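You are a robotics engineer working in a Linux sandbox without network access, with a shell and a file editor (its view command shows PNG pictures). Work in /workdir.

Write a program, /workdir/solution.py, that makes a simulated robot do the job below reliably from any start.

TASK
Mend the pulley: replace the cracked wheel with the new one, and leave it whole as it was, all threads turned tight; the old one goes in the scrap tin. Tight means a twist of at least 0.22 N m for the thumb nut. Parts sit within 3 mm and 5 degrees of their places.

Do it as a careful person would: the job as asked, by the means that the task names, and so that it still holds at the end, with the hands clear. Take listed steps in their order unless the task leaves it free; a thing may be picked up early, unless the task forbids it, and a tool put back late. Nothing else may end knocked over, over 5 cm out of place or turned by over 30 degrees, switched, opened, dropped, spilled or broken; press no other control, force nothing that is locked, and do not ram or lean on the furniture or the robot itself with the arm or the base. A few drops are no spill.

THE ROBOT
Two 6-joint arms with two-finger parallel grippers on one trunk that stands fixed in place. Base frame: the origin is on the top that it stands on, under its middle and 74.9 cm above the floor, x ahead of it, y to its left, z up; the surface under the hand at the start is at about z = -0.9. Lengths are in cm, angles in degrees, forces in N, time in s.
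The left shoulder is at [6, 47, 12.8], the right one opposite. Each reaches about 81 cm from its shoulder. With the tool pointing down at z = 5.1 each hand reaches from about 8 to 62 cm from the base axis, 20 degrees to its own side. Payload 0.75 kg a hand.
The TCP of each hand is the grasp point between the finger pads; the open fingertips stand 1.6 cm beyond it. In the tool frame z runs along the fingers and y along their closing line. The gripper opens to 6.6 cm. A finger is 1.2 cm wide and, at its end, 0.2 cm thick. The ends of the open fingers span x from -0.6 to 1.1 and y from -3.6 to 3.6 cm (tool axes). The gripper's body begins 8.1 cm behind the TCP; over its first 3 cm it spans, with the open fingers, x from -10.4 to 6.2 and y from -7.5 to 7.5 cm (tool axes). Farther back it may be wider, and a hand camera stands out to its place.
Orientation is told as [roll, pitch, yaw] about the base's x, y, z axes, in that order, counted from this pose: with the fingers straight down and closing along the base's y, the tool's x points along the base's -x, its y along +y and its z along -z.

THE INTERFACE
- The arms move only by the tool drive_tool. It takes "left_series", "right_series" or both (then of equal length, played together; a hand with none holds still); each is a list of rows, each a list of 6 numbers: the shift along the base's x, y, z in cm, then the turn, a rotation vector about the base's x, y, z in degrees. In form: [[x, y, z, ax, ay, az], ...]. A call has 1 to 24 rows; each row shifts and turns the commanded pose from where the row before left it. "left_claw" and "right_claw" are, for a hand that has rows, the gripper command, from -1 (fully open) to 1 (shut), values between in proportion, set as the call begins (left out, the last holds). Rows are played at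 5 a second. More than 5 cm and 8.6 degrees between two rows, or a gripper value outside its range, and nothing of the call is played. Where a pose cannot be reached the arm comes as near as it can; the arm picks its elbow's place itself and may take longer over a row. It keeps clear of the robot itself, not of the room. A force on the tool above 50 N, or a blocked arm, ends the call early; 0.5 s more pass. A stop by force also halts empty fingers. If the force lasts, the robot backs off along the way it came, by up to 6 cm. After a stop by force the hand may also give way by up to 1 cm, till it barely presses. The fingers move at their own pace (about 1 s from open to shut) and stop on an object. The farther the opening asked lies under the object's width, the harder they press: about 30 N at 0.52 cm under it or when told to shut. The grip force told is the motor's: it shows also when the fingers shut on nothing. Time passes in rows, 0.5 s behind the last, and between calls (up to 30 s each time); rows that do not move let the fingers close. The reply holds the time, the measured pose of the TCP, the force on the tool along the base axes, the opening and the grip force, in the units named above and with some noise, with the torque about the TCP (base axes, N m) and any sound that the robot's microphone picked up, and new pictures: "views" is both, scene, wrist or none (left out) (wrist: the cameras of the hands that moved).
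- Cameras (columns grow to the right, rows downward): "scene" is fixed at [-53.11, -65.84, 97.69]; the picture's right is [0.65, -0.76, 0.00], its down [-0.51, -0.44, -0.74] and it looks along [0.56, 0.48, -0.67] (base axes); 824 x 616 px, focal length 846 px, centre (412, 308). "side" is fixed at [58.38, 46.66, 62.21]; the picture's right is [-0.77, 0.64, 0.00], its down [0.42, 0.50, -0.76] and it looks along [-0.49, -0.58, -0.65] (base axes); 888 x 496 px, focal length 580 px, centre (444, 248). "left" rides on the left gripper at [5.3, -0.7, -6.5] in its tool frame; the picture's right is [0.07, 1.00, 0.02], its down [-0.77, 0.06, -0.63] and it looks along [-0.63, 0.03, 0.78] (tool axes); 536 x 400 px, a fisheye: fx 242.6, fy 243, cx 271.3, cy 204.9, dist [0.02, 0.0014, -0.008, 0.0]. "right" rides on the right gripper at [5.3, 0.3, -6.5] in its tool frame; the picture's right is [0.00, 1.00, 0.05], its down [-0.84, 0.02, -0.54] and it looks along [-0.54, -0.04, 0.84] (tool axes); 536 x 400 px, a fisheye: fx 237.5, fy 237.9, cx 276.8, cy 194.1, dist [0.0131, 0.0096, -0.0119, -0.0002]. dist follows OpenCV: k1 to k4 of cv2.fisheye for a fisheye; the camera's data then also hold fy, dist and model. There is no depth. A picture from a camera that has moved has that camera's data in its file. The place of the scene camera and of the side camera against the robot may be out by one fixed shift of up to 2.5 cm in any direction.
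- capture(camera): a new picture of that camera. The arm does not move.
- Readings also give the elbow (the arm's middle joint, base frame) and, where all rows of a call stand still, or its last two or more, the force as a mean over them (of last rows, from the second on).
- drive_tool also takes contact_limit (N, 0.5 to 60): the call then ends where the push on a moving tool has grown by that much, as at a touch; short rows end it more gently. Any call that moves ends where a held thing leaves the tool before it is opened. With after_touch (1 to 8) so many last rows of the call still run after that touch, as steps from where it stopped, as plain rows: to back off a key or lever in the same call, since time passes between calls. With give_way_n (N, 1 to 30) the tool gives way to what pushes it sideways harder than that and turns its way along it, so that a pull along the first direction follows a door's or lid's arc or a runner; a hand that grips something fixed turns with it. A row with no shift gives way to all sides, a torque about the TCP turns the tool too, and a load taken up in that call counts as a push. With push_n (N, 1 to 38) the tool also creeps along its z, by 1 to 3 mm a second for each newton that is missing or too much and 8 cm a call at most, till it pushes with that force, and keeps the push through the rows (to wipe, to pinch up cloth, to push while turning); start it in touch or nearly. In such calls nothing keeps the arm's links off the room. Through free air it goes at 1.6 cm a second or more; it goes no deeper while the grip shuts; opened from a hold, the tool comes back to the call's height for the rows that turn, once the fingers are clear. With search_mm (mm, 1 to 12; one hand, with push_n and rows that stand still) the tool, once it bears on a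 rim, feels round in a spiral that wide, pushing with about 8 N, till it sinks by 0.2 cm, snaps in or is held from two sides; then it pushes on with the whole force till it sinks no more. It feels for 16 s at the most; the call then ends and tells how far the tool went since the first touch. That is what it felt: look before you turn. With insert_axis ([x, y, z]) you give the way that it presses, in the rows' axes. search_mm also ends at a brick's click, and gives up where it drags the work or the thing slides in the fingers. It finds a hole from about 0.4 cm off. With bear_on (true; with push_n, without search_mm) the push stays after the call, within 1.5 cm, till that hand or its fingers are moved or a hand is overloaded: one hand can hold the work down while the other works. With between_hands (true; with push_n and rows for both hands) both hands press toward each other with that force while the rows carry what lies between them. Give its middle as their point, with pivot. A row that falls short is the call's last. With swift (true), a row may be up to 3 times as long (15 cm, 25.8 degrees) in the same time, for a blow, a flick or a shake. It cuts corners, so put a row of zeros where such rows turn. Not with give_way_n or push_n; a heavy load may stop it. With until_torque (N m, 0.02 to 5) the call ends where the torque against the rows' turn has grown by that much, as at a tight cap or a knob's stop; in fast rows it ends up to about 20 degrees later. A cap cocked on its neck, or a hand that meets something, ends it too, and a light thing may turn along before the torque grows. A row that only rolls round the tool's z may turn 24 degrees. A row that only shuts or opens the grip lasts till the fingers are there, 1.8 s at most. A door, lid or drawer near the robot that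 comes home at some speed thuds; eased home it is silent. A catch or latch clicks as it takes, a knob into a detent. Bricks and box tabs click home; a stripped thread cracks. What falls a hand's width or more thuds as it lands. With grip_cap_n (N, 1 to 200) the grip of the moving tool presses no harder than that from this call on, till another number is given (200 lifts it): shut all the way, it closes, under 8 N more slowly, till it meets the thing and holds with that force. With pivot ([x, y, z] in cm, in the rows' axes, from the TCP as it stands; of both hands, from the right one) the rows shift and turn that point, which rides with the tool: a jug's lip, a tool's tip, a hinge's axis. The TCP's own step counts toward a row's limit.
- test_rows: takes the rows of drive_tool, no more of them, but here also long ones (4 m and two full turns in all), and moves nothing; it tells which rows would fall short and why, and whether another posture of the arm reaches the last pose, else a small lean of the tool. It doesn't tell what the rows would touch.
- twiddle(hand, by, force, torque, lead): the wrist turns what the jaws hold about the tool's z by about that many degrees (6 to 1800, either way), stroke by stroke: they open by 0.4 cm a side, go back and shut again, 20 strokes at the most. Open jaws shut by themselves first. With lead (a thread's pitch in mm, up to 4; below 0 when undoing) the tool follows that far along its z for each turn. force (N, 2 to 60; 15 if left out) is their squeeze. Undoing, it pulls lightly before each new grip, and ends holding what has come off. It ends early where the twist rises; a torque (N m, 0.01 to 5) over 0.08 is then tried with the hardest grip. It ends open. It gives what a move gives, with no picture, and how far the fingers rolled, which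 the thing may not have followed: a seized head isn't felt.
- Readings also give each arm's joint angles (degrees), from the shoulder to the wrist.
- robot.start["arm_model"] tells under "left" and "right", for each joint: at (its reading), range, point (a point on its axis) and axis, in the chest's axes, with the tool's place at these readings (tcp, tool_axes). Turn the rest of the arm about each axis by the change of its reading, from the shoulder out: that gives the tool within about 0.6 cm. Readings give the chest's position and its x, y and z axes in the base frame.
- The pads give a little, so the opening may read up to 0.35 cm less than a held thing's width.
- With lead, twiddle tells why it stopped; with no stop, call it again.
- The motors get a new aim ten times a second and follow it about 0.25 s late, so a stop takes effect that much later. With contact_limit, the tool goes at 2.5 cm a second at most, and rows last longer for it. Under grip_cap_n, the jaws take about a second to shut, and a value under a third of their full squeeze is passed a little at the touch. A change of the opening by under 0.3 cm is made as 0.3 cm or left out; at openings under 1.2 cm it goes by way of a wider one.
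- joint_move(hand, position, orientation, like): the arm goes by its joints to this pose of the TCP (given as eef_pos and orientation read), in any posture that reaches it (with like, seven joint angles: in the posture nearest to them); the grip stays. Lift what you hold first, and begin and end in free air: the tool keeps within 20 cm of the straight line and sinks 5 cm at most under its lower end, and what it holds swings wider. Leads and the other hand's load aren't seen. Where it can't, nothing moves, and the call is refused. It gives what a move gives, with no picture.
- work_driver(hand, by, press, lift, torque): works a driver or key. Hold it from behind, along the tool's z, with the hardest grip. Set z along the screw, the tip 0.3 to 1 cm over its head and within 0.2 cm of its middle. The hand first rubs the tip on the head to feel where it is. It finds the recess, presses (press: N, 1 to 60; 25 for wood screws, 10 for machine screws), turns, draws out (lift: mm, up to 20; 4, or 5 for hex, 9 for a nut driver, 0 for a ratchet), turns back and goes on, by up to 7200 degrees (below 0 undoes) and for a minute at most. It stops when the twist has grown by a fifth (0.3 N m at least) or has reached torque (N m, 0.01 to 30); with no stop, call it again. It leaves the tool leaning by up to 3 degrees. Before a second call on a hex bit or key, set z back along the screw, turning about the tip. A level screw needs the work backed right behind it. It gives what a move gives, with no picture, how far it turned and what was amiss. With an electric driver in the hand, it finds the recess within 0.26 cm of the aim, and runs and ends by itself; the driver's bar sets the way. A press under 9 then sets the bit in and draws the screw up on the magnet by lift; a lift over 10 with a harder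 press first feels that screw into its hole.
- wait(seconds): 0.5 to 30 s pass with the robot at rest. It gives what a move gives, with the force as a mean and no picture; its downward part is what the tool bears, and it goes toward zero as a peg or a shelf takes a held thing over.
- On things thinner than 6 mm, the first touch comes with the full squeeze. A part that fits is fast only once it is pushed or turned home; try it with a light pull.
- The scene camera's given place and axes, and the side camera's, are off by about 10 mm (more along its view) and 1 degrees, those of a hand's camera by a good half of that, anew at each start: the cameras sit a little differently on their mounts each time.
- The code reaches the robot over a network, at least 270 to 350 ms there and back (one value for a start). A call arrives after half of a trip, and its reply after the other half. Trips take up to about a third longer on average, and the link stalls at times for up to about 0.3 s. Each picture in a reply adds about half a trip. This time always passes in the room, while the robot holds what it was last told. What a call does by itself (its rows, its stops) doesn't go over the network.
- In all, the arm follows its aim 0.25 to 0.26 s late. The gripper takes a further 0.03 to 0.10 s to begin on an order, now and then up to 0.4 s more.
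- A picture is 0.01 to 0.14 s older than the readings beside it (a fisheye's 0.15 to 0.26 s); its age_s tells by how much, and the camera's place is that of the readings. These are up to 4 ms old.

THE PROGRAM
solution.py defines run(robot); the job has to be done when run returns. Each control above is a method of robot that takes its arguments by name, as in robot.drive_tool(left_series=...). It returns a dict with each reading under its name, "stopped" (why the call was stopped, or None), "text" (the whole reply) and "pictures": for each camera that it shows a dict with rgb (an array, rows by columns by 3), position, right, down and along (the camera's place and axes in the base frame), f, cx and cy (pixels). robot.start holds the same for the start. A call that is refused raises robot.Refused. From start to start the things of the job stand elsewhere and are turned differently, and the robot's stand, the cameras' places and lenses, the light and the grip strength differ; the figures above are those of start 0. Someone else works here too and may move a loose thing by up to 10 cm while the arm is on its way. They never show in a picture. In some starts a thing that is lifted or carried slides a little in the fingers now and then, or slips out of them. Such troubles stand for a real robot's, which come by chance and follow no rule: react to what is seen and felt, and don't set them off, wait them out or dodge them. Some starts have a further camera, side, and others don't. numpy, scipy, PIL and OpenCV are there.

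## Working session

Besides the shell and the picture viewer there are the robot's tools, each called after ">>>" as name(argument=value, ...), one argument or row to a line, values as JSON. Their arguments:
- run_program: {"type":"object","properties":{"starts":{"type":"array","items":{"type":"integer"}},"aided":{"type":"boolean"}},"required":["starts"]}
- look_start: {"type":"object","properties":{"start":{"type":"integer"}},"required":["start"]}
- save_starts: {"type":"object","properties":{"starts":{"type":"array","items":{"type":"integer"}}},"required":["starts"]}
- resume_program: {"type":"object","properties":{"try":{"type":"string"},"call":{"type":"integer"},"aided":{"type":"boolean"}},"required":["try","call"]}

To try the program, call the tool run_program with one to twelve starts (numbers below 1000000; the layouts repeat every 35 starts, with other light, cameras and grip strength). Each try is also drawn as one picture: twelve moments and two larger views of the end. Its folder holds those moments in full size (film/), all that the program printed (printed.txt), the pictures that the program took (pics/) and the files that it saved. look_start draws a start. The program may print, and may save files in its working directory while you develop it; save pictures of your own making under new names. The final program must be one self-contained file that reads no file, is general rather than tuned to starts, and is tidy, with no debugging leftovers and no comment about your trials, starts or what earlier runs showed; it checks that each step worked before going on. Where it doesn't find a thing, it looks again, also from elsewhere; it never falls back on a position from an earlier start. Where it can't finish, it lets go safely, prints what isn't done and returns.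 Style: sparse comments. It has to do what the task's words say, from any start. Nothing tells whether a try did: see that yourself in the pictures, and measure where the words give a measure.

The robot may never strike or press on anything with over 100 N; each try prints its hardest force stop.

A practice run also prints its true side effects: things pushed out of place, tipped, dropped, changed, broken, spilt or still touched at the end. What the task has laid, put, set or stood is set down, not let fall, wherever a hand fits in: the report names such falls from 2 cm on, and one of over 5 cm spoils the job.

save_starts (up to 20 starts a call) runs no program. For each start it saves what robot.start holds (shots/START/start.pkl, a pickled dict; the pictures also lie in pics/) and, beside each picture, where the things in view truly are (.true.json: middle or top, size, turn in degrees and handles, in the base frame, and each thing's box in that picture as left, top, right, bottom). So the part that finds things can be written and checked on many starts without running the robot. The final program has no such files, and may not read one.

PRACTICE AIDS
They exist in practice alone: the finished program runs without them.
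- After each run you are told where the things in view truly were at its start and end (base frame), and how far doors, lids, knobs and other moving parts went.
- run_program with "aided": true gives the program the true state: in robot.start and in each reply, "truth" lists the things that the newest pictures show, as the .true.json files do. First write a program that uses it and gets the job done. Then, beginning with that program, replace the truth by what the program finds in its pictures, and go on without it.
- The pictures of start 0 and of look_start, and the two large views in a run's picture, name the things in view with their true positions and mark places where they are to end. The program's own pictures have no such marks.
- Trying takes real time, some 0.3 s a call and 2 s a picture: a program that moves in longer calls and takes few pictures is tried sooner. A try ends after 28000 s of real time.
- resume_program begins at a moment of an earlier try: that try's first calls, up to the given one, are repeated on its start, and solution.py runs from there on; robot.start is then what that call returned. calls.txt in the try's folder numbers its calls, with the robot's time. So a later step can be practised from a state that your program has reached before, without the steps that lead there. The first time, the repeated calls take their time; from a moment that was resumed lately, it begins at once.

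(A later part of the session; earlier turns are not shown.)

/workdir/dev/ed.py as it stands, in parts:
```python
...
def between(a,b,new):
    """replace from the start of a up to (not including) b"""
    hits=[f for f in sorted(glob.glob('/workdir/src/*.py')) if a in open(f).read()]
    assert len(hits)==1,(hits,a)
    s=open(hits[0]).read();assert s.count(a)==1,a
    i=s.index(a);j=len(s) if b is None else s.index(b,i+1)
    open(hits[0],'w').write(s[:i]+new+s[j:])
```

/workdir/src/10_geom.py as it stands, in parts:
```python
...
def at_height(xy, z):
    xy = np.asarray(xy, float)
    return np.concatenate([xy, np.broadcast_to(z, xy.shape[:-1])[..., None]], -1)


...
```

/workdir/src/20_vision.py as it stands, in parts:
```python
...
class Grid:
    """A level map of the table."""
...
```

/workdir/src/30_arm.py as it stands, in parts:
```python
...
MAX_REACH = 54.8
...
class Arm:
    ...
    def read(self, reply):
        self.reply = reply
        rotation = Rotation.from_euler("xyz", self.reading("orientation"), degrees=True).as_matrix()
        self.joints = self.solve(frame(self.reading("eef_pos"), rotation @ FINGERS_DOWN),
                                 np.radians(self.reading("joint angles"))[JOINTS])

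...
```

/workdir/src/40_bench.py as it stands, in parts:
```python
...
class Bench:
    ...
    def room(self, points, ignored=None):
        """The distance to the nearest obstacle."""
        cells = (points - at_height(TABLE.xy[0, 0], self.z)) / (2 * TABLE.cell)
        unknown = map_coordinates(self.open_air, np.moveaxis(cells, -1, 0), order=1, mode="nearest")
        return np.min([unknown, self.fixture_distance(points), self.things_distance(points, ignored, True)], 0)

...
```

```bash
cd /workdir && cat src/50_job.py
```

```text
# ---------------------------------------------------------------- the job

CRUISE = 14.0  # the hand's height over the table when it carries
LOOKOUTS = [(20, 22, 25), (7, 23, 25)]
MORE_LOOKOUTS = [(14, 32, 22), (26, 30, 22), (17, 12, 22), (21, 3, 22)]
LEANS = (36 * DEG, -44 * DEG)  # as far as the hand can lean either way with its fingertips at the table
REST = (20, 35, 24)
SNUG, TIGHT_ENOUGH, TIGHT = 0.17, 0.29, 0.42  # N m over the twist that is read while a nut runs free


class Job:
    def __init__(self, robot):
        self.robot = robot
        self.arms = [Arm(robot, "left"), Arm(robot, "right")]
        self.bench = Bench()
        self.nuts = [Nut(1.0, stud) for stud in STUDS]
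        self.strap = Strap(1.0, np.zeros(2))
        self.old = self.new = self.tin = None
        self.blocked_spots = []

    # ---- moving about

    def use(self, arm):
        for other in self.arms:
            if other is not arm:
                self.rest(other)
        return arm

    def rest(self, arm):
        position = np.array(REST) * [1, arm.sign, 1]
        if norm(arm.place[:3] - position) > 3:
            self.travel(arm, position, arm.roll_for(position, 0))

    def rise(self, arm):
        z = self.bench.z + CRUISE
        if arm.place[2] < z - 0.5:
            arm.go(np.r_[arm.place[:2], z], lean=0.0, step=1.0 if arm.held else 1.6)

    def travel(self, arm, position, roll):
        """Go to a place at or above cruising height, round whatever stands in the way."""
        if self.bench.pose is None:
            return arm.go(position, roll)
        self.rise(arm)
        start, end = arm.place, np.r_[position, roll]
        middle = (start + end) / 2
        vias = np.array([middle] + [[x, y, middle[2], turned] for x in range(9, 28, 3) for y in range(-28, 29, 4)
                                    for turned in (start[3], middle[3], end[3])])
        parts = np.linspace(0, 1, 14)[:, None, None]
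        paths = np.r_[start + parts * (vias - start), vias + parts * (end - vias)]
        room = self.bench.clearance(arm, paths.reshape(-1, 4), arm.opening, arm.held).reshape(len(paths), -1)
        room = np.minimum(room, np.minimum(arm.stretch(paths) - 14, MAX_REACH + 2 - arm.stretch(paths)))
        lack = np.maximum(min(2.0, room[0, 0], room[-1, 0]) - room.min(0), 0)
        choice = np.argmin(40 * lack + norm(vias - start) + norm(end - vias) + (np.arange(len(vias)) > 0))
        note('travel', arm.side, start, end, vias[choice] if choice else '', room[:, choice].min())  #dbg
        if choice:
            arm.go(vias[choice, :3], vias[choice, 3])
        arm.go(position, roll)

    def hover(self, arm, place):
        self.travel(arm, np.r_[place[:2], self.bench.z + CRUISE], place[3])

    def grip_places(self, arm, thing, positions, yaws):
        """The hand's places for holding a thing whose foot is at the positions."""
        middle = arm.grasp[:3, 3] if arm.held is thing else [thing.grip_x, 0, TIP + thing.tips]
        hands = positions + np.c_[middle[0] * np.cos(yaws) + middle[1] * np.sin(yaws),
                                  middle[0] * np.sin(yaws) - middle[1] * np.cos(yaws), middle[2] + 0 * yaws]
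        return np.c_[hands, arm.roll_for(hands, yaws)]

    def grip_place(self, arm, thing, position, yaw):
        return self.grip_places(arm, thing, position, np.array([yaw]))[0]

    def best_yaw(self, arm, thing, pose, square=False):
        """The hand's yaw that leaves most room when it holds the thing at the pose."""
        yaws = yaw_of(pose) + np.arange(0, 360, 180 if thing.oblong or square else 10) * DEG
        places = self.grip_places(arm, thing, pose[:3, 3], yaws)
        room = np.min([self.bench.clearance(arm, places + [0, 0, lift, 0], self.open_for(thing), thing)
                       for lift in (0, 4, 8, 12)], 0)
        score = np.minimum(room, 2.5) - 0.1 * np.abs(places[:, 3]) - 99 * (np.abs(places[:, 3]) > MAX_ROLL)
        score[0] += thing.oblong and not thing.seated  # so that it goes back the same way round
        note('best_yaw', thing.name, places[score.argmax()], room[score.argmax()])  #dbg
        return yaws[score.argmax()]

    @staticmethod
    def open_for(thing):
        return min(thing.width + 1.5, FULL_OPENING)

    # ---- looking

    def survey(self):
        """Find the pulley and the loose things, and calibrate both hands on the way."""
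        bench, views, sightings = self.bench, [], []
        bench.pose, bench.things = None, [*self.nuts, self.strap, *(Wheel(1.0, stud) for stud in STUDS)]
        for part in bench.things:
            part.seated = part.home = True
        for arm in self.arms:
            x, y, z = arm.position
            for index, lookout in enumerate([(22, np.clip(arm.sign * y, 10, 36), max(z, 26)), *LOOKOUTS]):
                position = np.array(lookout) * [1, arm.sign, 1]
                arm.go(position, arm.roll_for(position, 0), opening=FULL_OPENING)
                if index:
                    arm.look()
                    views.append((arm, arm.reply["pictures"][arm.side], arm.joints))
                else:
                    arm.anchor()
            self.rest(arm)
            pictures = [self.robot.start["pictures"][arm.side]] + [view[1] for view in views if view[0] is arm]
            blend = Shot(dict(pictures[0], rgb=np.mean([picture["rgb"] for picture in pictures], 0)))
            arm.mount, agreement = fit_mount(blend, arm.mount)
            note('mount', agreement)  #dbg
            if agreement < 0.6:
                raise Trouble(f"the {arm.side} camera does not show its fingers")

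        def sight(arm, picture, joints):
            shot = arm.shot(picture, joints)
            guesses = [] if bench.pose is None else [bench.pose]
            pose, agreement = bench.fit_pulley(shot, guesses + bench.spot_pulley(shot), spread_of(1.5, 4))
            note('sighting', arm.side, agreement, pose[:3, 3])  #dbg
            if agreement > 0.7:
                sightings.append((arm, joints, view_from(shot.pose, pose, bench.scale)))
                if bench.pose is None:
                    bench.pose = level(pose[:3, 3], yaw_of(pose))
                self.calibrate(sightings)

        for view in views:
            sight(*view)
        if not sightings:
            raise Trouble("the pulley was not found")
        main = self.nearest_arm(bench.pose[:3, 3])
        for arm in sorted(self.arms, key=lambda arm: arm is main):
            near, far = sorted(STUDS, key=lambda stud: arm.stretch(bench.point(stud, 0)))
            for stud, z in [(near, 18)] + [(near, 14), (far, 14)] * (arm is main):
                place = self.sighting_place(arm, stud, z)
                self.travel(self.use(arm), place[:3], place[3])
                arm.look()
                views.append((arm, arm.reply["pictures"][arm.side], arm.joints))
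                sight(*views[-1])
        shots = [arm.shot(picture, joints) for arm, picture, joints in views]
        self.tell_wheels_apart(shots[2 * len(LOOKOUTS):])
        self.tin = Tin(1.0)
        for thing in (self.tin, self.new):
            bench.things.append(thing)
            if not self.recognise(thing, shots):
                self.search(thing)
        bench.map_table(shots)

    def calibrate(self, sightings):
        """Fit the pulley's pose and size, and the joints' offsets, to the sightings of it."""
        bench, first = self.bench, self.bench.pose
        spread = np.r_[3, 3, 3, 0.2, 0.06, [1.5 * DEG] * 12]

        def residuals(guess):
            values = guess * spread
            bench.pose, bench.scale = nudged(first, np.r_[values[:3], 0, 0, values[3]]), 1 + values[4]
            self.arms[0].offset, self.arms[1].offset = values[5:11], values[11:]
            misses = [guess]
            for arm, joints, view in sightings:
                seen = arm.forward(joints + arm.offset)[0] @ arm.mount @ inverse(
                    frame(view[:3, 3] * bench.scale, view[:3, :3]))
                misses.append(gap(seen, bench.pose) / spread_of(0.05 * (norm(view[:3, 3]) / 22) ** 2, 0.3))
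            return np.concatenate(misses)

        misses = residuals(least_squares(residuals, np.zeros(len(spread)), loss="soft_l1", f_scale=2).x)
        note('calibrate', bench.pose[:3, 3], bench.scale * 100, self.arms[0].offset / DEG, self.arms[1].offset / DEG, norm(misses[17:].reshape(-1, 6)))  #dbg
        for part in bench.things:
            part.scale, part.pose = bench.scale, bench.seat_of(part)

    def tell_wheels_apart(self, shots):
        """The cracked wheel is the one that is weathered brown."""
        bench = self.bench
        wheels = [thing for thing in bench.things if isinstance(thing, Wheel)]
        sides = at_height([[x, y] for x in (-0.8, 0, 0.8) for y in (-2.35, 2.35)], Wheel.body.high) * bench.scale
        colours = np.array([[sample(shot.rgb, shot.pixels(carry(wheel.pose, sides))) for shot in shots]
                            for wheel in wheels])
        brownness = np.median(np.log(colours + 8) @ WARM, (1, 2))
        note('brownness', brownness)  #dbg
        if np.ptp(brownness) < 0.15:
            raise Trouble("the cracked wheel cannot be told from the good one")
        worn = wheels[brownness.argmax()]
        self.old, self.new = CrackedWheel(bench.scale, worn.seat), Wheel(bench.scale, worn.seat)
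        self.old.pose, self.old.seated = worn.pose, True
        bench.things[bench.things.index(worn)] = self.old

    def nearest_arm(self, *positions):
        return min(self.arms, key=lambda arm: max(arm.stretch(position) for position in positions))

    def recognise(self, thing, shots, grid=TABLE):
        """Find a loose thing in the pictures, and note its pose."""
        for shot, other in itertools.product(shots, self.bench.things):
            if type(other) is type(thing) and other is not thing:
                shot.mask_round(carry(other.pose, other.corners()))
        spotted = sorted(((*self.bench.spot(shot, thing, grid), shot) for shot in shots), key=lambda row: -row[0])
        for score, guess, shot in spotted[:3]:
            if thing.standing and thing.pose is not None and score < 0.9:
                standing, pose = self.bench.spot_standing(shot, thing, grid)
                note('standing', thing.name, standing, score, pose[:3, 3], yaw_of(pose) / DEG)  #dbg
                if standing > max(score + 0.07, 0.7 if isinstance(thing, Nut) else 0.86):
                    thing.pose, thing.on_rim = pose, True
                    return True
            if score > 0.5:
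                spread = spread_of((1, 1, 0.01), (0.01, 0.01, 5 if thing.oblong else 0.01))
                pose, agreement = fit_pose(shot, [guess], thing.scale, thing.rims, spread)
                note('recognise', thing.name, score, agreement, guess[:3, 3], pose[:3, 3], yaw_of(pose) / DEG)  #dbg
                if agreement > 0.45 or score > 0.7:
                    thing.pose, thing.on_rim = pose if agreement > 0.45 else guess, False
                    return True
        note('not recognised', thing.name, [row[0] for row in spotted])  #dbg
        return False

    def search(self, thing):
        """Look for a thing from all lookouts, the nearest first."""
        lookouts = [(arm, np.array(lookout) * [1, arm.sign, 1]) for arm in self.arms
                    for lookout in LOOKOUTS + MORE_LOOKOUTS]
        if thing.pose is not None:
            lookouts.sort(key=lambda lookout: norm(lookout[1] - thing.position))
        for arm, position in lookouts:
            self.travel(self.use(arm), position, arm.roll_for(position, 0))
            if self.recognise(thing, [self.look(arm)]):
                return
        raise Trouble(f"the {thing.name} was not found")

    def look(self, arm):
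        shot = arm.look()
        if arm.held:
            shot.mask_round(carry(arm.pose @ arm.grasp, arm.held.corners(40)))
        return shot

    def confirm(self, arm, thing):
        """Look at a loose thing from above. Tells whether it still lies where it did."""
        before = thing.pose
        if not self.recognise(thing, [self.look(arm)], Grid.around(thing.position, 19, 0.3)):
            self.search(thing)
            return False
        turned = thing.oblong and abs(wrap(yaw_of(thing.pose) - yaw_of(before), np.pi)) > 12 * DEG
        return norm(gap(thing.pose, before)[:2]) < 1.5 and not turned

    def viewpoint(self, arm, xy, height, yaw):
        """The hand's place at a height over the table, or the nearest that it reaches."""
        limit = MAX_REACH - 0.6 * (height - CRUISE)
        position = np.r_[arm.shoulder + (xy - arm.shoulder) * min(1, limit / arm.stretch(xy)), self.bench.z + height]
        return np.r_[position, np.clip(arm.roll_for(position, yaw), -MAX_ROLL, MAX_ROLL)]

    def sighting_place(self, arm, stud, height=CRUISE):
        """The hand's place over a stud, with its camera over that end of the board."""
        yaw = yaw_of(self.bench.pose) + np.pi * (stud[0] > 0)
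        return self.viewpoint(arm, self.bench.point(stud, 0)[:2], height, yaw)

    def take_bearings(self, arm, stud):
        """Correct the arm's offsets by a close look at the pulley."""
        bench = self.bench
        self.hover(arm, self.sighting_place(arm, stud))
        for spread in (spread_of(0.3, 0.15), spread_of(1, 1)):
            shot = self.look(arm)
            seen, agreement = bench.fit_pulley(shot, [bench.pose], spread)
            note('bearings', agreement, gap(bench.pose @ inverse(seen) @ arm.pose, arm.pose) / spread_of(1, 1))  #dbg
            if agreement > 0.65:
                arm.offset = arm.solve(bench.pose @ inverse(seen) @ arm.pose, arm.joints + arm.offset) - arm.joints
                shot.pose = arm.pose @ arm.mount
                return shot
        raise Trouble("the pulley is not seen where it should be")

    def check_grasp(self, arm):
        """See how the held thing sits in the fingers."""
        thing = arm.held
        arm.look()
        if not self.grips(arm, thing):
            raise Trouble(f"the {thing.name} is no longer in the fingers")
        shot = Shot(arm.reply["pictures"][arm.side], arm.mount)
        guesses = [nudged(arm.grasp, [x, 0, z]) for z in (0, 0.5) for x in (0, 0.6, -0.6)]
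        for tilt in (4, 0.1):
            grasp, agreement = fit_pose(shot, guesses, thing.scale, thing.rims,
                                        spread_of((0.3, 0.1, 0.3), (0.5, tilt, 0.5)))
            note('grasp', thing.name, agreement, arm.grasp[:3, 3], grasp[:3, 3], grasp[:2, 2] / DEG, grasp[1, 0] / DEG)  #dbg
            if agreement > 0.45:
                arm.grasp = grasp
            if thing.oblong or abs(grasp[0, 2]) > 3 * DEG:
                break
            guesses = [frame(arm.grasp[:3, 3], FINGERS_DOWN)]  # a slighter tilt cannot be told from none

    @staticmethod
    def grips(arm, thing):
        return -0.5 < arm.opening - thing.width < 0.2 and arm.reading("gripper_force") > 5

    # ---- taking and putting

    def bring(self, thing, put, goal):
< truncated lines 288-432 >
... UP, thing) > thing.width / 2)
                      & (bench.ground(spots[:, :2], thing) == bench.z)]
        if not len(spots):
            raise Trouble(f"there is no room to lay the {thing.name} down")
        yaws = np.tile(yaw_of(bench.pose) + np.arange(0, 360, 45) * DEG, len(spots))
        spots = np.repeat(spots, 8, 0)
        places = self.grip_places(arm, thing, spots, yaws)
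        opening = self.open_for(thing)
        room = np.min([bench.clearance(arm, places + [0, 0, lift, 0], opening, thing) for lift in (0, 6, 12)]
                      + [bench.clearance(arm, places, opening, thing, lean) for lean in leans], 0)
        shared = np.max([other.stretch(spots) for other in self.arms], 0) < MAX_REACH + 8
        score = (np.minimum(room, 3.5) - 0.04 * norm(spots - bench.pose[:3, 3]) - 0.1 * np.abs(places[:, 3])
                 - 1.5 * shared - 0.1 * np.maximum(10 - spots[:, 0], 0) - 99 * (np.abs(places[:, 3]) > MAX_ROLL))
        if leans:  # in the arm's own plane the wrist would pass its dead point
            score -= 99 * (np.abs(np.abs(places[:, 3]) - 95 * DEG) > 35 * DEG)
        for spot in self.blocked_spots:
            score -= 2 * (norm(spots - spot) < 5)
        choice = score.argmax()
        note('lay_down', thing.name, places[choice], room[choice])  #dbg
        self.blocked_spots.append(spots[choice])
        self.set_down(arm, thing, spots[choice], yaws[choice])
        self.blocked_spots.pop()

    def turn_over(self, arm, nut):
        """Turn a nut right side up, first onto its rim and then onto its collar."""
        self.lay_down(arm, nut, leans=LEANS)
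        x, y, z = carry(level(nut.position, yaw_of(arm.pose)), PINCH)
        for middle in (0.6 * nut.scale, nut.width / 2):
            arm.go([x, y, z + 3.5])
            arm.go([x, y, z + 3.5], lean=LEANS[0])
            arm.go([x, y, z + 2.2], step=0.5)
            arm.sink(z + middle, push=3)
            arm.look(); note('flip', arm.position - [x, y, z], st(arm), tr('thumb nut'))  #dbg
            arm.set_opening(0)
            if not self.grips(arm, nut):  # it has toppled on by itself
                arm.set_opening(self.open_for(nut))
                break
            arm.go([x, y, z + 3.5], step=0.6)
            arm.go([x, y, z + 3.5], lean=LEANS[1])
            arm.go([x, y, z + 2.6], step=0.5)
            arm.sink(z, push=3)
            arm.relax()
            arm.set_opening(self.open_for(nut))
            arm.look(); note('flipped', arm.position - [x, y, z], st(arm), tr('thumb nut'))  #dbg
        self.rise(arm)

    def find_tin(self, arm):
        """Look at the tin from beside it, past what the hand holds."""
        yaws = np.repeat(np.arange(0, 360, 15) * DEG, 2)
        for _ in range(3):
            over = at_height(self.tin.position[:2], self.bench.z + 24)
            hands = np.array([carry(level(over, yaw), [3, 15 * (-1) ** index, 0]) for index, yaw in enumerate(yaws)])
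            places = np.c_[hands, arm.roll_for(hands, yaws)]
            room = np.minimum(self.bench.clearance(arm, places, FULL_OPENING), 5)
            awkward = ((arm.stretch(hands) - 33) / 8) ** 2 + 0.5 * np.abs(places[:, 3])
            place = places[np.argmax(room - awkward - np.maximum(10 - hands[:, 0], 0))]  # keep over the table
            self.travel(self.use(arm), place[:3], place[3])
            self.confirm(arm, self.tin)
            if not self.use(arm).reaches(self.tin.position):
                raise Trouble("the tin is out of this arm's reach")
            if norm(self.tin.position[:2] - over[:2]) < 1.5:
                return
        raise Trouble("the tin is not where it was last seen")

    def scrap(self, arm, wheel):
        self.find_tin(arm)
        floor = level([*self.tin.position[:2], self.bench.z + Tin.floor], yaw_of(self.tin.pose))
        self.set_down(arm, wheel, floor[:3, 3], self.best_yaw(arm, wheel, floor))
        self.confirm(arm, wheel)
        self.find_tin(arm)
        x, y, z = carry(inverse(self.tin.pose), wheel.position)
        if Tin.body.distance(np.array([x, y])) > -1.5 or z > 1:
            raise Trouble("the cracked wheel is not in the tin")

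    def seat(self, arm, part):
        """Put a wheel or the strap on the studs."""
        bench, seat = self.bench, self.bench.seat_of(part)
        yaw = self.best_yaw(arm, part, seat, square=True)
        self.take_bearings(arm, self.stud_for(part, yaw))
        self.slip_on(arm, part, seat[:3, 3], yaw, 0.9)
        self.let_go(arm)
        part.pose, part.seated = seat, True
        self.rise(arm)
        pose, agreement = fit_pose(arm.look(), [seat], part.scale, part.rims, spread_of((0.05, 0.05, 0.3), 0.5))
        note('seated', part.name, agreement, gap(pose, seat) / spread_of(1, 1))  #dbg
        if agreement < 0.35 or norm(gap(pose, seat)[:3]) > 1.0:
            raise Trouble(f"the {part.name} does not sit in its place")

    def slip_on(self, arm, part, position, yaw, tolerance):
        """Lower the held part over the studs until its foot is at the position."""
        entry = (self.bench.point(part.seat, STUD_TOP)[2] + 0.3 - position[2]) * UP
        for aside in (0, 0, 0.15, -0.15):
            target = carry(level(position, yaw), [aside, 0, 0])
            place = self.grip_place(arm, part, target, yaw)
            arm.go(arm.above(place[:3] + entry, 2.2), place[3])
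            self.check_grasp(arm)
            if self.askew(arm):
                raise Trouble(f"the {part.name} sits askew in the fingers")
            place = self.grip_place(arm, part, target, yaw)
            arm.creep(place[:3] + entry)
            note('entry', part.name, arm.position - place[:3] - entry, st(arm))  #dbg
            height = arm.sink(place[2] - 1.0) - place[2]
            note('sunk', part.name, arm.position - place[:3], st(arm))  #dbg
            if height < tolerance:
                return
            arm.go(place[:3] + entry + 0.7 * UP, step=1.0, learn=0)
        raise Trouble(f"the {part.name} did not go over the stud")

    # ---- the threads

    def stroke_range(self, arm, nut):
        """The widest run of rolls in which the hand can turn over a nut."""
        rolls = np.linspace(-MAX_ROLL, MAX_ROLL, 55)
        places = np.c_[np.tile(self.bench.point(nut.seat, nut.seat_height + 4.5), (len(rolls), 1)), rolls]
        room = self.bench.clearance(arm, places, self.open_for(nut), nut)
        runs = np.split(rolls, np.flatnonzero(room < min(1.2, np.median(room))))
        widest = max(runs, key=len)
        note('stroke_range', widest[[0, -1]] / DEG, room.min())  #dbg
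        return widest[0], widest[-1]

    def nut_height(self, arm, nut):
        """See how far a nut on its stud stands over the strap."""
        shot, seat = self.take_bearings(arm, nut.seat), self.bench.seat_of(nut)
        pose, agreement = fit_pose(shot, [nut.pose, nudged(seat, THREAD * UP), seat], nut.scale, nut.rims,
                                   spread_of((0.01, 0.01, 0.5), 0.01))
        note('nut_height', agreement, gap(pose, seat)[:3], tr('thumb nut'))  #dbg
        if agreement < 0.5:
            nut.seated = nut.threaded = nut.home = False
            raise Trouble("the nut is not seen on its stud")
        height = np.clip(pose[2, 3] - seat[2, 3], 0, THREAD * nut.scale)
        nut.pose = nudged(seat, height * UP)
        return height

    def grip_nut(self, arm, nut, roll, grip_x=0.0):
        """Take hold of a nut that is on its stud."""
        arm.set_opening(self.open_for(nut))
        self.nut_height(arm, nut)
        position = carry(level(nut.position, arm.heading(nut.position) + roll), [grip_x, 0, TIP + nut.tips])
        arm.go(arm.above(position + 1.2 * UP, 1.9), roll)
        arm.creep(position + 1.2 * UP)
        if abs(arm.sink(position[2]) - position[2]) > 0.3:
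            raise Trouble("the fingers did not get round the nut")
        self.shut_on_nut(arm, nut)

    def shut_on_nut(self, arm, nut):
        arm.set_opening(0)
        note('shut_on_nut', arm.position - arm.place[:3], st(arm))  #dbg
        if not self.grips(arm, nut) or norm(arm.position - arm.place[:3]) > 0.55:
            raise Trouble("the fingers missed the nut")

    def regrip_nut(self, arm, nut, roll):
        arm.set_opening(self.open_for(nut))
        arm.twist(roll - arm.place[3])
        arm.recentre()
        self.shut_on_nut(arm, nut)

    def turn_nut(self, arm, nut, angle, **options):
        """Turn the gripped nut, following its thread. Tells whether its twist ended the stroke."""
        lead, (z, roll) = PITCH * nut.scale / (2 * np.pi), arm.place[2:]
        stopped = arm.twist(angle, lead * angle, **options)
        arm.place[2] = z + lead * (arm.place[3] - roll)
        nut.pose = nudged(nut.pose, (arm.place[2] - z) * UP)
        note('turn_nut', angle / DEG, arm.position - arm.place[:3], st(arm), tr('thumb nut'))  #dbg
        if not self.grips(arm, nut):
            raise Trouble("the fingers came off the nut")
        return stopped

    @staticmethod
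    def comes_off(arm):
        """Try the gripped nut with a light pull."""
        place, z = arm.place, arm.position[2]
        arm.go(np.r_[place[:2], z + 0.6], step=0.3, learn=0)
        note('pull', arm.position[2] - z, st(arm))  #dbg
        if arm.position[2] > z + 0.3 and arm.reading("force")[2] > -11:
            return True
        arm.place = place
        arm.twist(0)
        return False

    def unscrew(self, arm, nut):
        low, high = self.stroke_range(arm, nut)
        self.grip_nut(arm, nut, low)
        nut.threaded = nut.home = False
        for _ in range(int(20 * np.pi / (high - low))):
            self.turn_nut(arm, nut, high - low)
            z = arm.position[2]
            if nut.position[2] > self.bench.point(nut.seat, nut.seat_height + THREAD / 2)[2] and self.comes_off(arm):
                nut.pose = nudged(nut.pose, (arm.position[2] - z) * UP)
                return
            self.regrip_nut(arm, nut, low)
        raise Trouble("the nut does not come off")

    def start_nut(self, arm, nut):
        """Set the held nut on its stud and turn it until the thread has taken."""
        low, high = self.stroke_range(arm, nut)
        start = self.bench.point(nut.seat, nut.seat_height + THREAD)
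        self.take_bearings(arm, nut.seat)
        self.slip_on(arm, nut, start, arm.heading(start) + high - DEG, 0.25)
        arm.place[2] = arm.position[2] - 0.5
        nut.pose = level(start)
        self.turn_nut(arm, nut, low - arm.place[3], rate=14 * DEG)
        arm.place[2] = arm.position[2]
        if self.comes_off(arm):
            raise Trouble("the thread did not take")
        arm.held, nut.seated, nut.threaded = None, True, True
        arm.set_opening(self.open_for(nut))
        self.rise(arm)

    def run_down(self, nut):
        """Turn a nut down its thread until it bears on the strap."""
        arm = self.use(self.nearest_arm(nut.position))
        low, high = self.stroke_range(arm, nut)
        nearly_home = self.bench.point(nut.seat, nut.seat_height + 1.8 * PITCH)[2]
        self.grip_nut(arm, nut, high)
        twists = []
        for _ in range(int(30 * np.pi / (high - low))):
            self.turn_nut(arm, nut, -4 * DEG)
            twists.append(arm.reading("wrist_torque")[2])
            nut.drag = min(np.median(twists), 0.15)
            rate = 20 * DEG if nut.position[2] > nearly_home else 5 * DEG
            if twists[-1] > nut.drag + SNUG or self.turn_nut(arm, nut, low - arm.place[3], rate=rate, until_torque=SNUG):
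                break
            self.regrip_nut(arm, nut, high)
        arm.set_opening(self.open_for(nut))
        nut.threaded = nut.home = self.nut_height(arm, nut) < 0.3
        if not nut.home:
            raise Trouble("the nut does not come down on the strap")

    def tighten(self, nut):
        """Turn a nut on in small steps until it is tight, or until the pads have slipped on it several times."""
        twists = []
        for _ in range(3):
            if not nut.home:
                self.screw_on(nut)
            arm = self.use(self.nearest_arm(nut.position))
            low, high = self.stroke_range(arm, nut)
            self.grip_nut(arm, nut, (low + high) / 2 + 20 * DEG, grip_x=0.3)
            for _ in range(20):
                self.turn_nut(arm, nut, -2 * DEG)
                twists.append(arm.reading("wrist_torque")[2] - nut.drag)
                if twists[-1] >= TIGHT or norm(arm.position[:2] - arm.place[:2]) > 0.5:
                    break
            note('twists', np.array(twists), nut.drag)  #dbg
            arm.set_opening(self.open_for(nut))
            self.rise(arm)
            if twists[-1] >= TIGHT:
                return
            nut.home = max(twists) > SNUG
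        if sorted(twists)[-2] < TIGHT_ENOUGH:
            raise Trouble("the nut does not come tight")

    # ---- the whole

    def take_off(self, part):
        self.bring(part, self.lay_down, self.bench.seat_of(part)[:3, 3])

    def put_on(self, part):
        self.bring(part, self.seat, self.bench.seat_of(part)[:3, 3])

    def screw_on(self, nut):
        if not nut.threaded:
            self.bring(nut, self.start_nut, self.bench.seat_of(nut)[:3, 3])
        self.run_down(nut)

    def steps(self):
        first, second = self.nuts
        return [
            ("find the pulley, the new wheel and the tin", self.survey),
            ("take the first nut off", lambda: self.take_off(first)),
            ("take the second nut off", lambda: self.take_off(second)),
            ("take the strap off", lambda: self.take_off(self.strap)),
            ("put the cracked wheel in the tin", lambda: self.bring(self.old, self.scrap, self.tin.position)),
            ("fit the new wheel", lambda: self.put_on(self.new)),
            ("put the strap back", lambda: self.put_on(self.strap)),
            ("screw the first nut on", lambda: self.screw_on(first)),
            ("screw the second nut on", lambda: self.screw_on(second)),
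            # Tightening one nut slackens the other, so they take turns.
            ("tighten the first nut", lambda: self.tighten(first)),
            ("tighten the second nut", lambda: self.tighten(second)),
            ("go over the first nut again", lambda: self.tighten(first)),
            ("go over the second nut again", lambda: self.tighten(second)),
        ]

    def withdraw(self):
        for arm in self.arms:
            if arm.held:
                self.lay_down(arm, arm.held)
        self.use(None)


def run(robot):
    job = Job(robot)
    steps = job.steps()
    try:
        while steps:
            note('STEP', steps[0][0])  #dbg
            job.persist(steps[0][1])
            steps.pop(0)
        print("The pulley is mended.")
    except (Trouble, robot.Refused) as trouble:
        print(f"Gave up: {trouble}. Not done: {'; '.join(name for name, _ in steps)}.")
    try:
        job.persist(job.withdraw, attempts=3)
    except (Trouble, robot.Refused) as trouble:
        print(f"The hands could not be cleared: {trouble}")
```

```bash
cd /workdir && sed -n 283,460p src/50_job.py
```

```text
        return -0.5 < arm.opening - thing.width < 0.2 and arm.reading("gripper_force") > 5

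    # ---- taking and putting

    def bring(self, thing, put, goal):
        """Take a thing and put it, by way of the table if it needs another grip or the other arm."""
        for _ in range(5):
            arm = next((arm for arm in self.arms if arm.held is thing), None) or self.take(thing, goal)
            if thing.upside_down:
                self.turn_over(arm, thing)
            elif not arm.reaches(goal) or self.askew(arm) and put not in (self.lay_down, self.scrap):
                self.lay_down(arm, thing, self.nearest_arm(goal))
            else:
                return put(arm, thing)
        raise Trouble(f"no good grip on the {thing.name}")

    @staticmethod
    def askew(arm):
        return abs(arm.grasp[0, 2]) > 7 * DEG or abs(arm.grasp[2, 3] - TIP - arm.held.tips) > 0.45

    def persist(self, step, attempts=8):
        for left in reversed(range(attempts)):
            try:
                self.recover()
                return step()
            except Trouble as trouble:
                note('TROUBLE', trouble)  #dbg
                if not left:
                    raise
                print(f"Trying again: {trouble}")

    def recover(self):
        """Note what has left the fingers, let go of what is not to be carried, and lift the hands."""
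        for arm in self.arms:
            thing = arm.held
            if thing:
                arm.play([arm.aim] * 3)
                if not self.grips(arm, thing):
                    below = arm.pose @ arm.grasp
                    seat, arm.held = self.bench.seat_of(thing), None
                    thing.seated = norm(gap(below, seat)[:2]) < 1.5
                    thing.pose = seat if thing.seated else level([*below[:2, 3], self.bench.z], yaw_of(below))
            if not arm.held and arm.reading("gripper_force") > 5:
                arm.set_opening(arm.opening + 1.5)
            if self.bench.pose is not None:
                self.rise(arm)

    def take(self, thing, goal):
        """Pick a thing up, if possible with an arm that also reaches the goal. Returns that arm."""
        for _ in range(6):
            arm = self.nearest_arm(thing.position, goal)
            if not arm.reaches(thing.position):
                arm = self.nearest_arm(thing.position)
            self.use(arm)
            if thing.seated and isinstance(thing, Nut):
                self.unscrew(arm, thing)
                break
            yaw = self.best_yaw(arm, thing, thing.pose, thing.seated)
            arm.set_opening(FULL_OPENING)
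            if thing.seated:
                thing.seat_yaw = yaw - yaw_of(self.bench.pose)
                self.take_bearings(arm, self.stud_for(thing, yaw))
            self.hover(arm, self.grip_place(arm, thing, thing.position, yaw))
            if thing.seated or self.confirm(arm, thing):
                if not thing.on_rim:
                    self.close_on(arm, thing, yaw)
                    break
                self.topple(arm, thing, yaw)
        else:
            raise Trouble(f"the {thing.name} keeps moving")
        arm.held, arm.grasp = thing, frame(carry(inverse(arm.pose), thing.position), FINGERS_DOWN)
        thing.pose, thing.seated = None, False
        self.rise(arm)
        self.check_grasp(arm)
        return arm

    def stud_for(self, thing, yaw):
        """The stud that a part goes on; for the strap, the one on the camera's side."""
        return STUDS[int(np.cos(yaw - yaw_of(self.bench.pose)) < 0)] if thing is self.strap else thing.seat

    def topple(self, arm, thing, yaw):
        """Tip a thing from its rim onto its foot with the shut fingertips."""
        start, end = (self.grip_place(arm, thing, carry(thing.pose, [0, y, 0.8 * thing.width - thing.tips]), yaw)
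                      for y in (-2.4, 0.6))
        arm.go(arm.above(start[:3], 1.7), start[3], opening=0)
        arm.creep(start[:3])
        arm.go(end[:3], step=0.3, learn=0, contact_limit=20)
        note('topple', st(arm), tr('thumb nut'))  #dbg
        self.rise(arm)

    def close_on(self, arm, thing, yaw):
        """Lower the open fingers round a thing, with a last look on the way, and shut them."""
        entry = (thing.body.high * thing.scale - thing.tips + 0.3) * UP
        place = self.grip_place(arm, thing, thing.position, yaw)
        arm.go(arm.above(place[:3] + entry, 2.0), place[3], opening=self.open_for(thing))
        spread = spread_of((0.5, 0.5, 0.02 if thing.seated else 0.3), (0.01, 0.01, 3 if thing.oblong else 0.01))
        shot, fits = arm.look(), []
        for thing.upside_down in (False, True) if isinstance(thing, Nut) and not thing.seated else (False,):
            fits.append((*fit_pose(shot, [thing.pose], thing.scale, thing.rims, spread), thing.upside_down))
        pose, agreement, thing.upside_down = max(fits, key=lambda row: row[1])
        note('close_on', thing.name, np.array([row[1] for row in fits]), thing.position, gap(pose, thing.pose) / spread_of(1, 1))  #dbg
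        if agreement < (0.3 if thing.seated else 0.5):
            thing.seated = False
            raise Trouble(f"the {thing.name} is not seen under the hand")
        if not thing.seated:
            thing.pose = pose
        if thing.oblong:
            yaw += wrap(yaw_of(thing.pose) - yaw, np.pi)
        place = self.grip_place(arm, thing, thing.position, yaw)
        arm.go(arm.above(place[:3] + entry, 1.7), place[3])
        arm.creep(place[:3] + entry)
        if arm.sink(place[2]) > place[2] + 0.45:
            raise Trouble(f"the fingers did not get round the {thing.name}")
        note('down', arm.position - place[:3], st(arm))  #dbg
        arm.set_opening(0)
        note('shut', arm.position - place[:3], thing.width, st(arm))  #dbg
        if not self.grips(arm, thing):
            raise Trouble(f"the fingers missed the {thing.name}")

    def set_down(self, arm, thing, position, yaw):
        """Carry the held thing over the position, lower it until it rests, and let go."""
        self.hover(arm, self.grip_place(arm, thing, position, yaw))
        self.check_grasp(arm)
        place = self.grip_place(arm, thing, position, yaw)
        arm.go(arm.above(place[:3] + 3.5 * UP, 1.7), place[3])
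        arm.creep(place[:3] + 3.5 * UP)
        place[2] = arm.position[2] + position[2] - carry(arm.pose @ arm.grasp, thing.corners())[:, 2].min()
        arm.go(place[:3] + 1.0 * UP, step=0.4, learn=0)
        height = arm.sink(place[2] - 2.5) - place[2]
        note('set_down', thing.name, height, st(arm))  #dbg
        if height > 0.8:
            raise Trouble(f"the {thing.name} met something before it was down")
        self.let_go(arm)
        self.rise(arm)

    def let_go(self, arm):
        thing = arm.held
        arm.relax()
        pose = arm.pose @ arm.grasp
        thing.pose, arm.held = level(pose[:3, 3], yaw_of(pose)), None
        arm.set_opening(self.open_for(thing))

    def lay_down(self, arm, thing, taker=None, leans=()):
        """Lay the held thing on bare table, within the taker's reach and where the hand has room to lean."""
        bench = self.bench
        spots = at_height(Grid((0, 36), (-36, 36), 0.7).xy.reshape(-1, 2), bench.z)
        stretch = np.array([arm.stretch(spots), (taker or arm).stretch(spots)])
        near, far = (26, 45) if leans else (22, MAX_REACH - 0.7)
        spots = spots[(stretch.min(0) > near) & (stretch.max(0) < far)]
        spots = spots[(bench.room(spots + 0.5 * UP, thing) > thing.width / 2)
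                      & (bench.ground(spots[:, :2], thing) == bench.z)]
        if not len(spots):
            raise Trouble(f"there is no room to lay the {thing.name} down")
        yaws = np.tile(yaw_of(bench.pose) + np.arange(0, 360, 45) * DEG, len(spots))
        spots = np.repeat(spots, 8, 0)
        places = self.grip_places(arm, thing, spots, yaws)
        opening = self.open_for(thing)
        room = np.min([bench.clearance(arm, places + [0, 0, lift, 0], opening, thing) for lift in (0, 6, 12)]
                      + [bench.clearance(arm, places, opening, thing, lean) for lean in leans], 0)
        shared = np.max([other.stretch(spots) for other in self.arms], 0) < MAX_REACH + 8
        score = (np.minimum(room, 3.5) - 0.04 * norm(spots - bench.pose[:3, 3]) - 0.1 * np.abs(places[:, 3])
                 - 1.5 * shared - 0.1 * np.maximum(10 - spots[:, 0], 0) - 99 * (np.abs(places[:, 3]) > MAX_ROLL))
        if leans:  # in the arm's own plane the wrist would pass its dead point
            score -= 99 * (np.abs(np.abs(places[:, 3]) - 95 * DEG) > 35 * DEG)
        for spot in self.blocked_spots:
            score -= 2 * (norm(spots - spot) < 5)
        choice = score.argmax()
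        note('lay_down', thing.name, places[choice], room[choice])  #dbg
        self.blocked_spots.append(spots[choice])
        self.set_down(arm, thing, spots[choice], yaws[choice])
        self.blocked_spots.pop()

    def turn_over(self, arm, nut):
        """Turn a nut right side up, first onto its rim and then onto its collar."""
        self.lay_down(arm, nut, leans=LEANS)
        x, y, z = carry(level(nut.position, yaw_of(arm.pose)), PINCH)
        for middle in (0.6 * nut.scale, nut.width / 2):
            arm.go([x, y, z + 3.5])
```

```bash
cd /workdir && cat dev/plan2.py; echo ------; cat dev/slip.py; echo ------; cat dev/resume.py; echo -----; cat dev/build.py; echo ----; cat dev/e4.py; cat dev/n.sh; ls runs | tail -30
```

```text
exec(open('/workdir/dev/lib.py').read())
OUT=[]
def note(*a):
    if a[0]=='lay_down': OUT.append(f"{a[1][:5]}({a[2][0]:.0f},{a[2][1]:.0f}):{a[3]:.1f}")
    if a[0]=='best_yaw': OUT.append(f"y:{a[3]:.1f}")
    if a[0]=='stroke_range': OUT.append(f"s:{np.ptp(a[1]):.0f}/{a[2]:.1f}")
def sd(self,arm,thing,p,yaw): thing.pose=level(p,yaw);thing.seated=False
Job.set_down=sd
for i in range(35):
    class R: start=start(i)
    T=truth(i);j=Job(R);b=j.bench;b.pose,b.scale=T['B'],T['s'];OUT.clear()
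    k=int(np.argmin([norm(b.point(s,0)[:2]-T['cracked wheel']['centre'][:2]) for s in STUDS]))
    j.old,j.new,j.tin=CrackedWheel(1,STUDS[k]),Wheel(b.scale,STUDS[k]),Tin(1.0);b.things=[*j.nuts,j.strap,j.old,Wheel(1,STUDS[1-k])]
    for p in b.things: p.scale=b.scale;p.pose=b.seat_of(p);p.seated=True
    for t,n in((j.new,'new'),(j.tin,'scrap tin')): t.pose=level([*T[n]['centre'][:2],b.z],T[n]['yaw']*DEG);b.things.append(t)
    xy=TABLE.xy[::2,::2];H=np.maximum(0,-4-xy[...,0])*1.5
    if 'leaflet' in T:
        l=T['leaflet'];P=level(l['centre'],l['yaw']*DEG);w,d,h=l['size'];q=carry(inverse(P),at_height(xy,0));sg=np.sign(carry(inverse(P),b.pose[:3,3])[1])
        H=np.maximum(H,(np.abs(q[...,0])<w/2)*np.clip((d/2-sg*q[...,1])*1.5,0,29))
    b.open_air=.8*distance_transform_edt(H.T[...,None]<=np.arange(0,48,.8))
    for p in(*j.nuts,j.strap):
        a=j.nearest_arm(p.position)
        if p is not j.strap: j.stroke_range(a,p)
        j.lay_down(a,p)
    OUT.clear()
    for nut in j.nuts:
        a=j.nearest_arm(b.seat_of(nut)[:3,3]);o=[]
        for near,far,ym,x0,rr in ((26,45,36,0,30),(22,48,44,0,15),(22,48,44,0,30),(22,48,44,-2,30)):
            spots=at_height(Grid((x0,40),(-ym,ym),1.5).xy.reshape(-1,2),b.z);st=a.stretch(spots);spots=spots[(st>near)&(st<far)]
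            spots=spots[(b.room(spots+.5*UP,nut)>1.5)&(b.ground(spots[:,:2],nut)==b.z)]
            rolls=np.array([s*(95+d) for s in(1,-1) for d in range(-rr,rr+1,15)])*DEG
            yaws=(a.heading(spots)[:,None]+rolls).ravel();spots=np.repeat(spots,len(rolls),0);pl=j.grip_places(a,nut,spots,yaws)
            room=np.min([b.clearance(a,pl+[0,0,l,0],4.5,nut) for l in(0,6,12)]+[b.clearance(a,pl,4.5,nut,l) for l in LEANS],0)
            k=room.argmax();o.append(f"{room[k]:4.1f}({pl[k,0]:.0f},{pl[k,1]:.0f})")
        OUT.append(a.side[0]+' '+' '.join(o)+' |')
    print(i,*OUT)
print(a.points,a.tool[:3,3])
------

def _inject(rate=1/110, most=7):
    play = Arm.play; S = dict(n=0, busy=False, rng=None)
    def slipping(self, aims, opening=None, picture=False, **options):
        import sys
        S['rng'] = S['rng'] or np.random.default_rng(int(abs(Log.me.start['left_eef_pos'][0]) * 1000) + SEED)
        names = []; f = sys._getframe(1)
        while f: names.append(f.f_code.co_name); f = f.f_back
        if self.held and not S['busy'] and S['n'] < most and names[0] == 'go' and 'sink' not in names and 'comes_off' not in names and self.held.name in KINDS:
            k = int(S['rng'].geometric(rate))
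            if k < len(aims):
                S['busy'] = True; S['n'] += 1
                try:
                    play(self, aims[:k])
                    play(self, (list(aims[k:k + 2]) + [aims[min(k + 1, len(aims) - 1)]] * 2), opening=self.held.width + 0.3)
                    play(self, [self.aim], opening=0)
                    self.place = np.r_[self.position, self.roll]
                    play(self, [self.aim] * 8, picture=True)
                    note('INJECTED', self.held.name, names[1:4], self.position, tr({'new wheel': 'wheel', 'strap': 'pulley strap'}.get(self.held.name, self.held.name)))
                finally: S['busy'] = False
                raise Trouble('slip')
        return play(self, aims, opening, picture, **options)
    Arm.play = slipping
SEED = 0
KINDS = ('thumb nut', 'strap', 'new wheel', 'cracked wheel')
_inject()
_steps = Job.steps
Job.steps = lambda self: _steps(self)[:9]
_print = print
def print(s):
    if not s.startswith('Trying'): _print(s[:90])
------
"""resume.py RUN N EXTRA.py: builds a solution.py that restores the job's state after call N and runs experiment(job)"""
import sys,pickle,types,zlib,base64,subprocess,numpy as np
run,N=sys.argv[1],int(sys.argv[2]);L=pickle.load(open(f'/workdir/runs/{run}/log.pkl','rb'))
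class Fake:
    class Refused(Exception): pass
    start=L[0][2];i=0
    def __getattr__(s,n):
        def g(**k):
            s.i+=1
            if s.i>N: raise SystemExit
            return L[s.i][2]
        return g
M=types.ModuleType('sol');sys.modules['sol']=M;G=M.__dict__
exec(compile(open(f'/workdir/runs/{run}/solution.py').read(),'solution.py','exec'),G)
try: G['_run'](G['Log'](Fake()))
except SystemExit: pass
job=G['REC']['job'];job.robot=None
for a in job.arms: a.robot=a.reply=None
job.bench.open_air=job.bench.open_air.round(1).astype(np.float32)
blob=base64.b64encode(zlib.compress(pickle.dumps(job),9)).decode()
open('/tmp/state.py','w').write(f'''
def _run(robot):
    import zlib,base64,io
    class U(pickle.Unpickler):
        def find_class(s,m,n): return globals()[n] if m=='sol' else super().find_class(m,n)
    job=U(io.BytesIO(zlib.decompress(base64.b64decode({blob!r})))).load();job.robot=robot;REC['job']=job
    for a in job.arms: a.robot=robot;a.read(robot.start);a.place=np.r_[a.position,a.roll]
    experiment(job)
''')
subprocess.run(['python','/workdir/dev/build.py','/tmp/state.py',*sys.argv[3:]]);print(len(blob))
-----
import glob,sys
src=''.join(open(f).read() for f in sorted(glob.glob('/workdir/src/*.py')))
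if 'final' in sys.argv:
    src=''.join(l for l in src.splitlines(True) if '#dbg' not in l)
else:
    src+=open('/workdir/dev/log.py').read()+open('/workdir/dev/rec.py').read()+'''
_run = run
def run(robot):
    r = Log(robot)
    try: _run(r)
    except Exception: traceback.print_exc(); note('CRASH', traceback.format_exc())
    finally: r.save(); save_rec()
'''
    for f in sys.argv[1:]: src+=open(f).read()
open('/workdir/solution.py','w').write(src)
compile(src,'solution.py','exec')
----

_take = Job.take
def take(self, thing, goal):
    arm = _take(self, thing, goal)
    if thing is self.nuts[0] and not hasattr(self, 'faked') and round(self.robot.start['left_eef_pos'][0] * 100) % 2 == 0:
        self.faked = thing.upside_down = True
    return arm
Job.take = take
#!/bin/bash
# n.sh RUN grep-args : compact notes
r=$1; shift
sed 's/ lag=\[[^]]*\]//; s/ p=\[[^]]*\]//; s/; the commanded pose.*//; s/ t=[0-9]*\]/]/; s/  */ /g; s/\[ /[/g; s/ \]/]/g' /workdir/runs/$r/notes.txt | grep -v "${X:-travel}" | grep "$@" | cut -c1-${W:-190}
021_start104
021_start105
021_start106
021_start107
021_start108
021_start109
021_start110
021_start22
022_start100
022_start102
022_start103
022_start104
022_start22
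022_start80
022_start86
022_start93
022_start95
022_start97
022_start98
022_start99
023_start140
023_start141
023_start142
023_start143
023_start144
023_start145
023_start146
023_start147
023_start148
023_start171
```

```bash
cd /workdir && cat dev/ed.py && python - <<'E'
exec(open('dev/ed.py').read())
between('''        spots = at_height(Grid((0, 36), (-36, 36), 0.7)''','''        spots = spots[(bench.room(spots + 0.5''','''        ahead, aside, far = (40, 44, 48) if leans else (36, 36, MAX_REACH - 0.7)
        spots = at_height(Grid((0, ahead), (-aside, aside), 0.7).xy.reshape(-1, 2), bench.z)
        stretch = np.array([arm.stretch(spots), (taker or arm).stretch(spots)])
        spots = spots[(stretch.min(0) > 22) & (stretch.max(0) < far)]
''')
E
sed -n '/def lay_down/,/def turn_over/p' src/50_job.py
```

```text
import glob
def sub(old,new,count=1):
    hits=[f for f in sorted(glob.glob('/workdir/src/*.py')) if old in open(f).read()]
    assert len(hits)==1,(hits,old[:80])
    s=open(hits[0]).read();assert s.count(old)==count,(s.count(old),old[:80])
    open(hits[0],'w').write(s.replace(old,new))
def between(a,b,new):
    """replace from the start of a up to (not including) b"""
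    hits=[f for f in sorted(glob.glob('/workdir/src/*.py')) if a in open(f).read()]
    assert len(hits)==1,(hits,a)
    s=open(hits[0]).read();assert s.count(a)==1,a
    i=s.index(a);j=len(s) if b is None else s.index(b,i+1)
    open(hits[0],'w').write(s[:i]+new+s[j:])
    def lay_down(self, arm, thing, taker=None, leans=()):
        """Lay the held thing on bare table, within the taker's reach and where the hand has room to lean."""
        bench = self.bench
        ahead, aside, far = (40, 44, 48) if leans else (36, 36, MAX_REACH - 0.7)
        spots = at_height(Grid((0, ahead), (-aside, aside), 0.7).xy.reshape(-1, 2), bench.z)
        stretch = np.array([arm.stretch(spots), (taker or arm).stretch(spots)])
        spots = spots[(stretch.min(0) > 22) & (stretch.max(0) < far)]
        spots = spots[(bench.room(spots + 0.5 * UP, thing) > thing.width / 2)
                      & (bench.ground(spots[:, :2], thing) == bench.z)]
        if not len(spots):
            raise Trouble(f"there is no room to lay the {thing.name} down")
        yaws = np.tile(yaw_of(bench.pose) + np.arange(0, 360, 45) * DEG, len(spots))
        spots = np.repeat(spots, 8, 0)
        places = self.grip_places(arm, thing, spots, yaws)
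        opening = self.open_for(thing)
        room = np.min([bench.clearance(arm, places + [0, 0, lift, 0], opening, thing) for lift in (0, 6, 12)]
                      + [bench.clearance(arm, places, opening, thing, lean) for lean in leans], 0)
        shared = np.max([other.stretch(spots) for other in self.arms], 0) < MAX_REACH + 8
        score = (np.minimum(room, 3.5) - 0.04 * norm(spots - bench.pose[:3, 3]) - 0.1 * np.abs(places[:, 3])
                 - 1.5 * shared - 0.1 * np.maximum(10 - spots[:, 0], 0) - 99 * (np.abs(places[:, 3]) > MAX_ROLL))
        if leans:  # in the arm's own plane the wrist would pass its dead point
            score -= 99 * (np.abs(np.abs(places[:, 3]) - 95 * DEG) > 35 * DEG)
        for spot in self.blocked_spots:
            score -= 2 * (norm(spots - spot) < 5)
        choice = score.argmax()
        note('lay_down', thing.name, places[choice], room[choice])  #dbg
        self.blocked_spots.append(spots[choice])
        self.set_down(arm, thing, spots[choice], yaws[choice])
        self.blocked_spots.pop()

    def turn_over(self, arm, nut):
```

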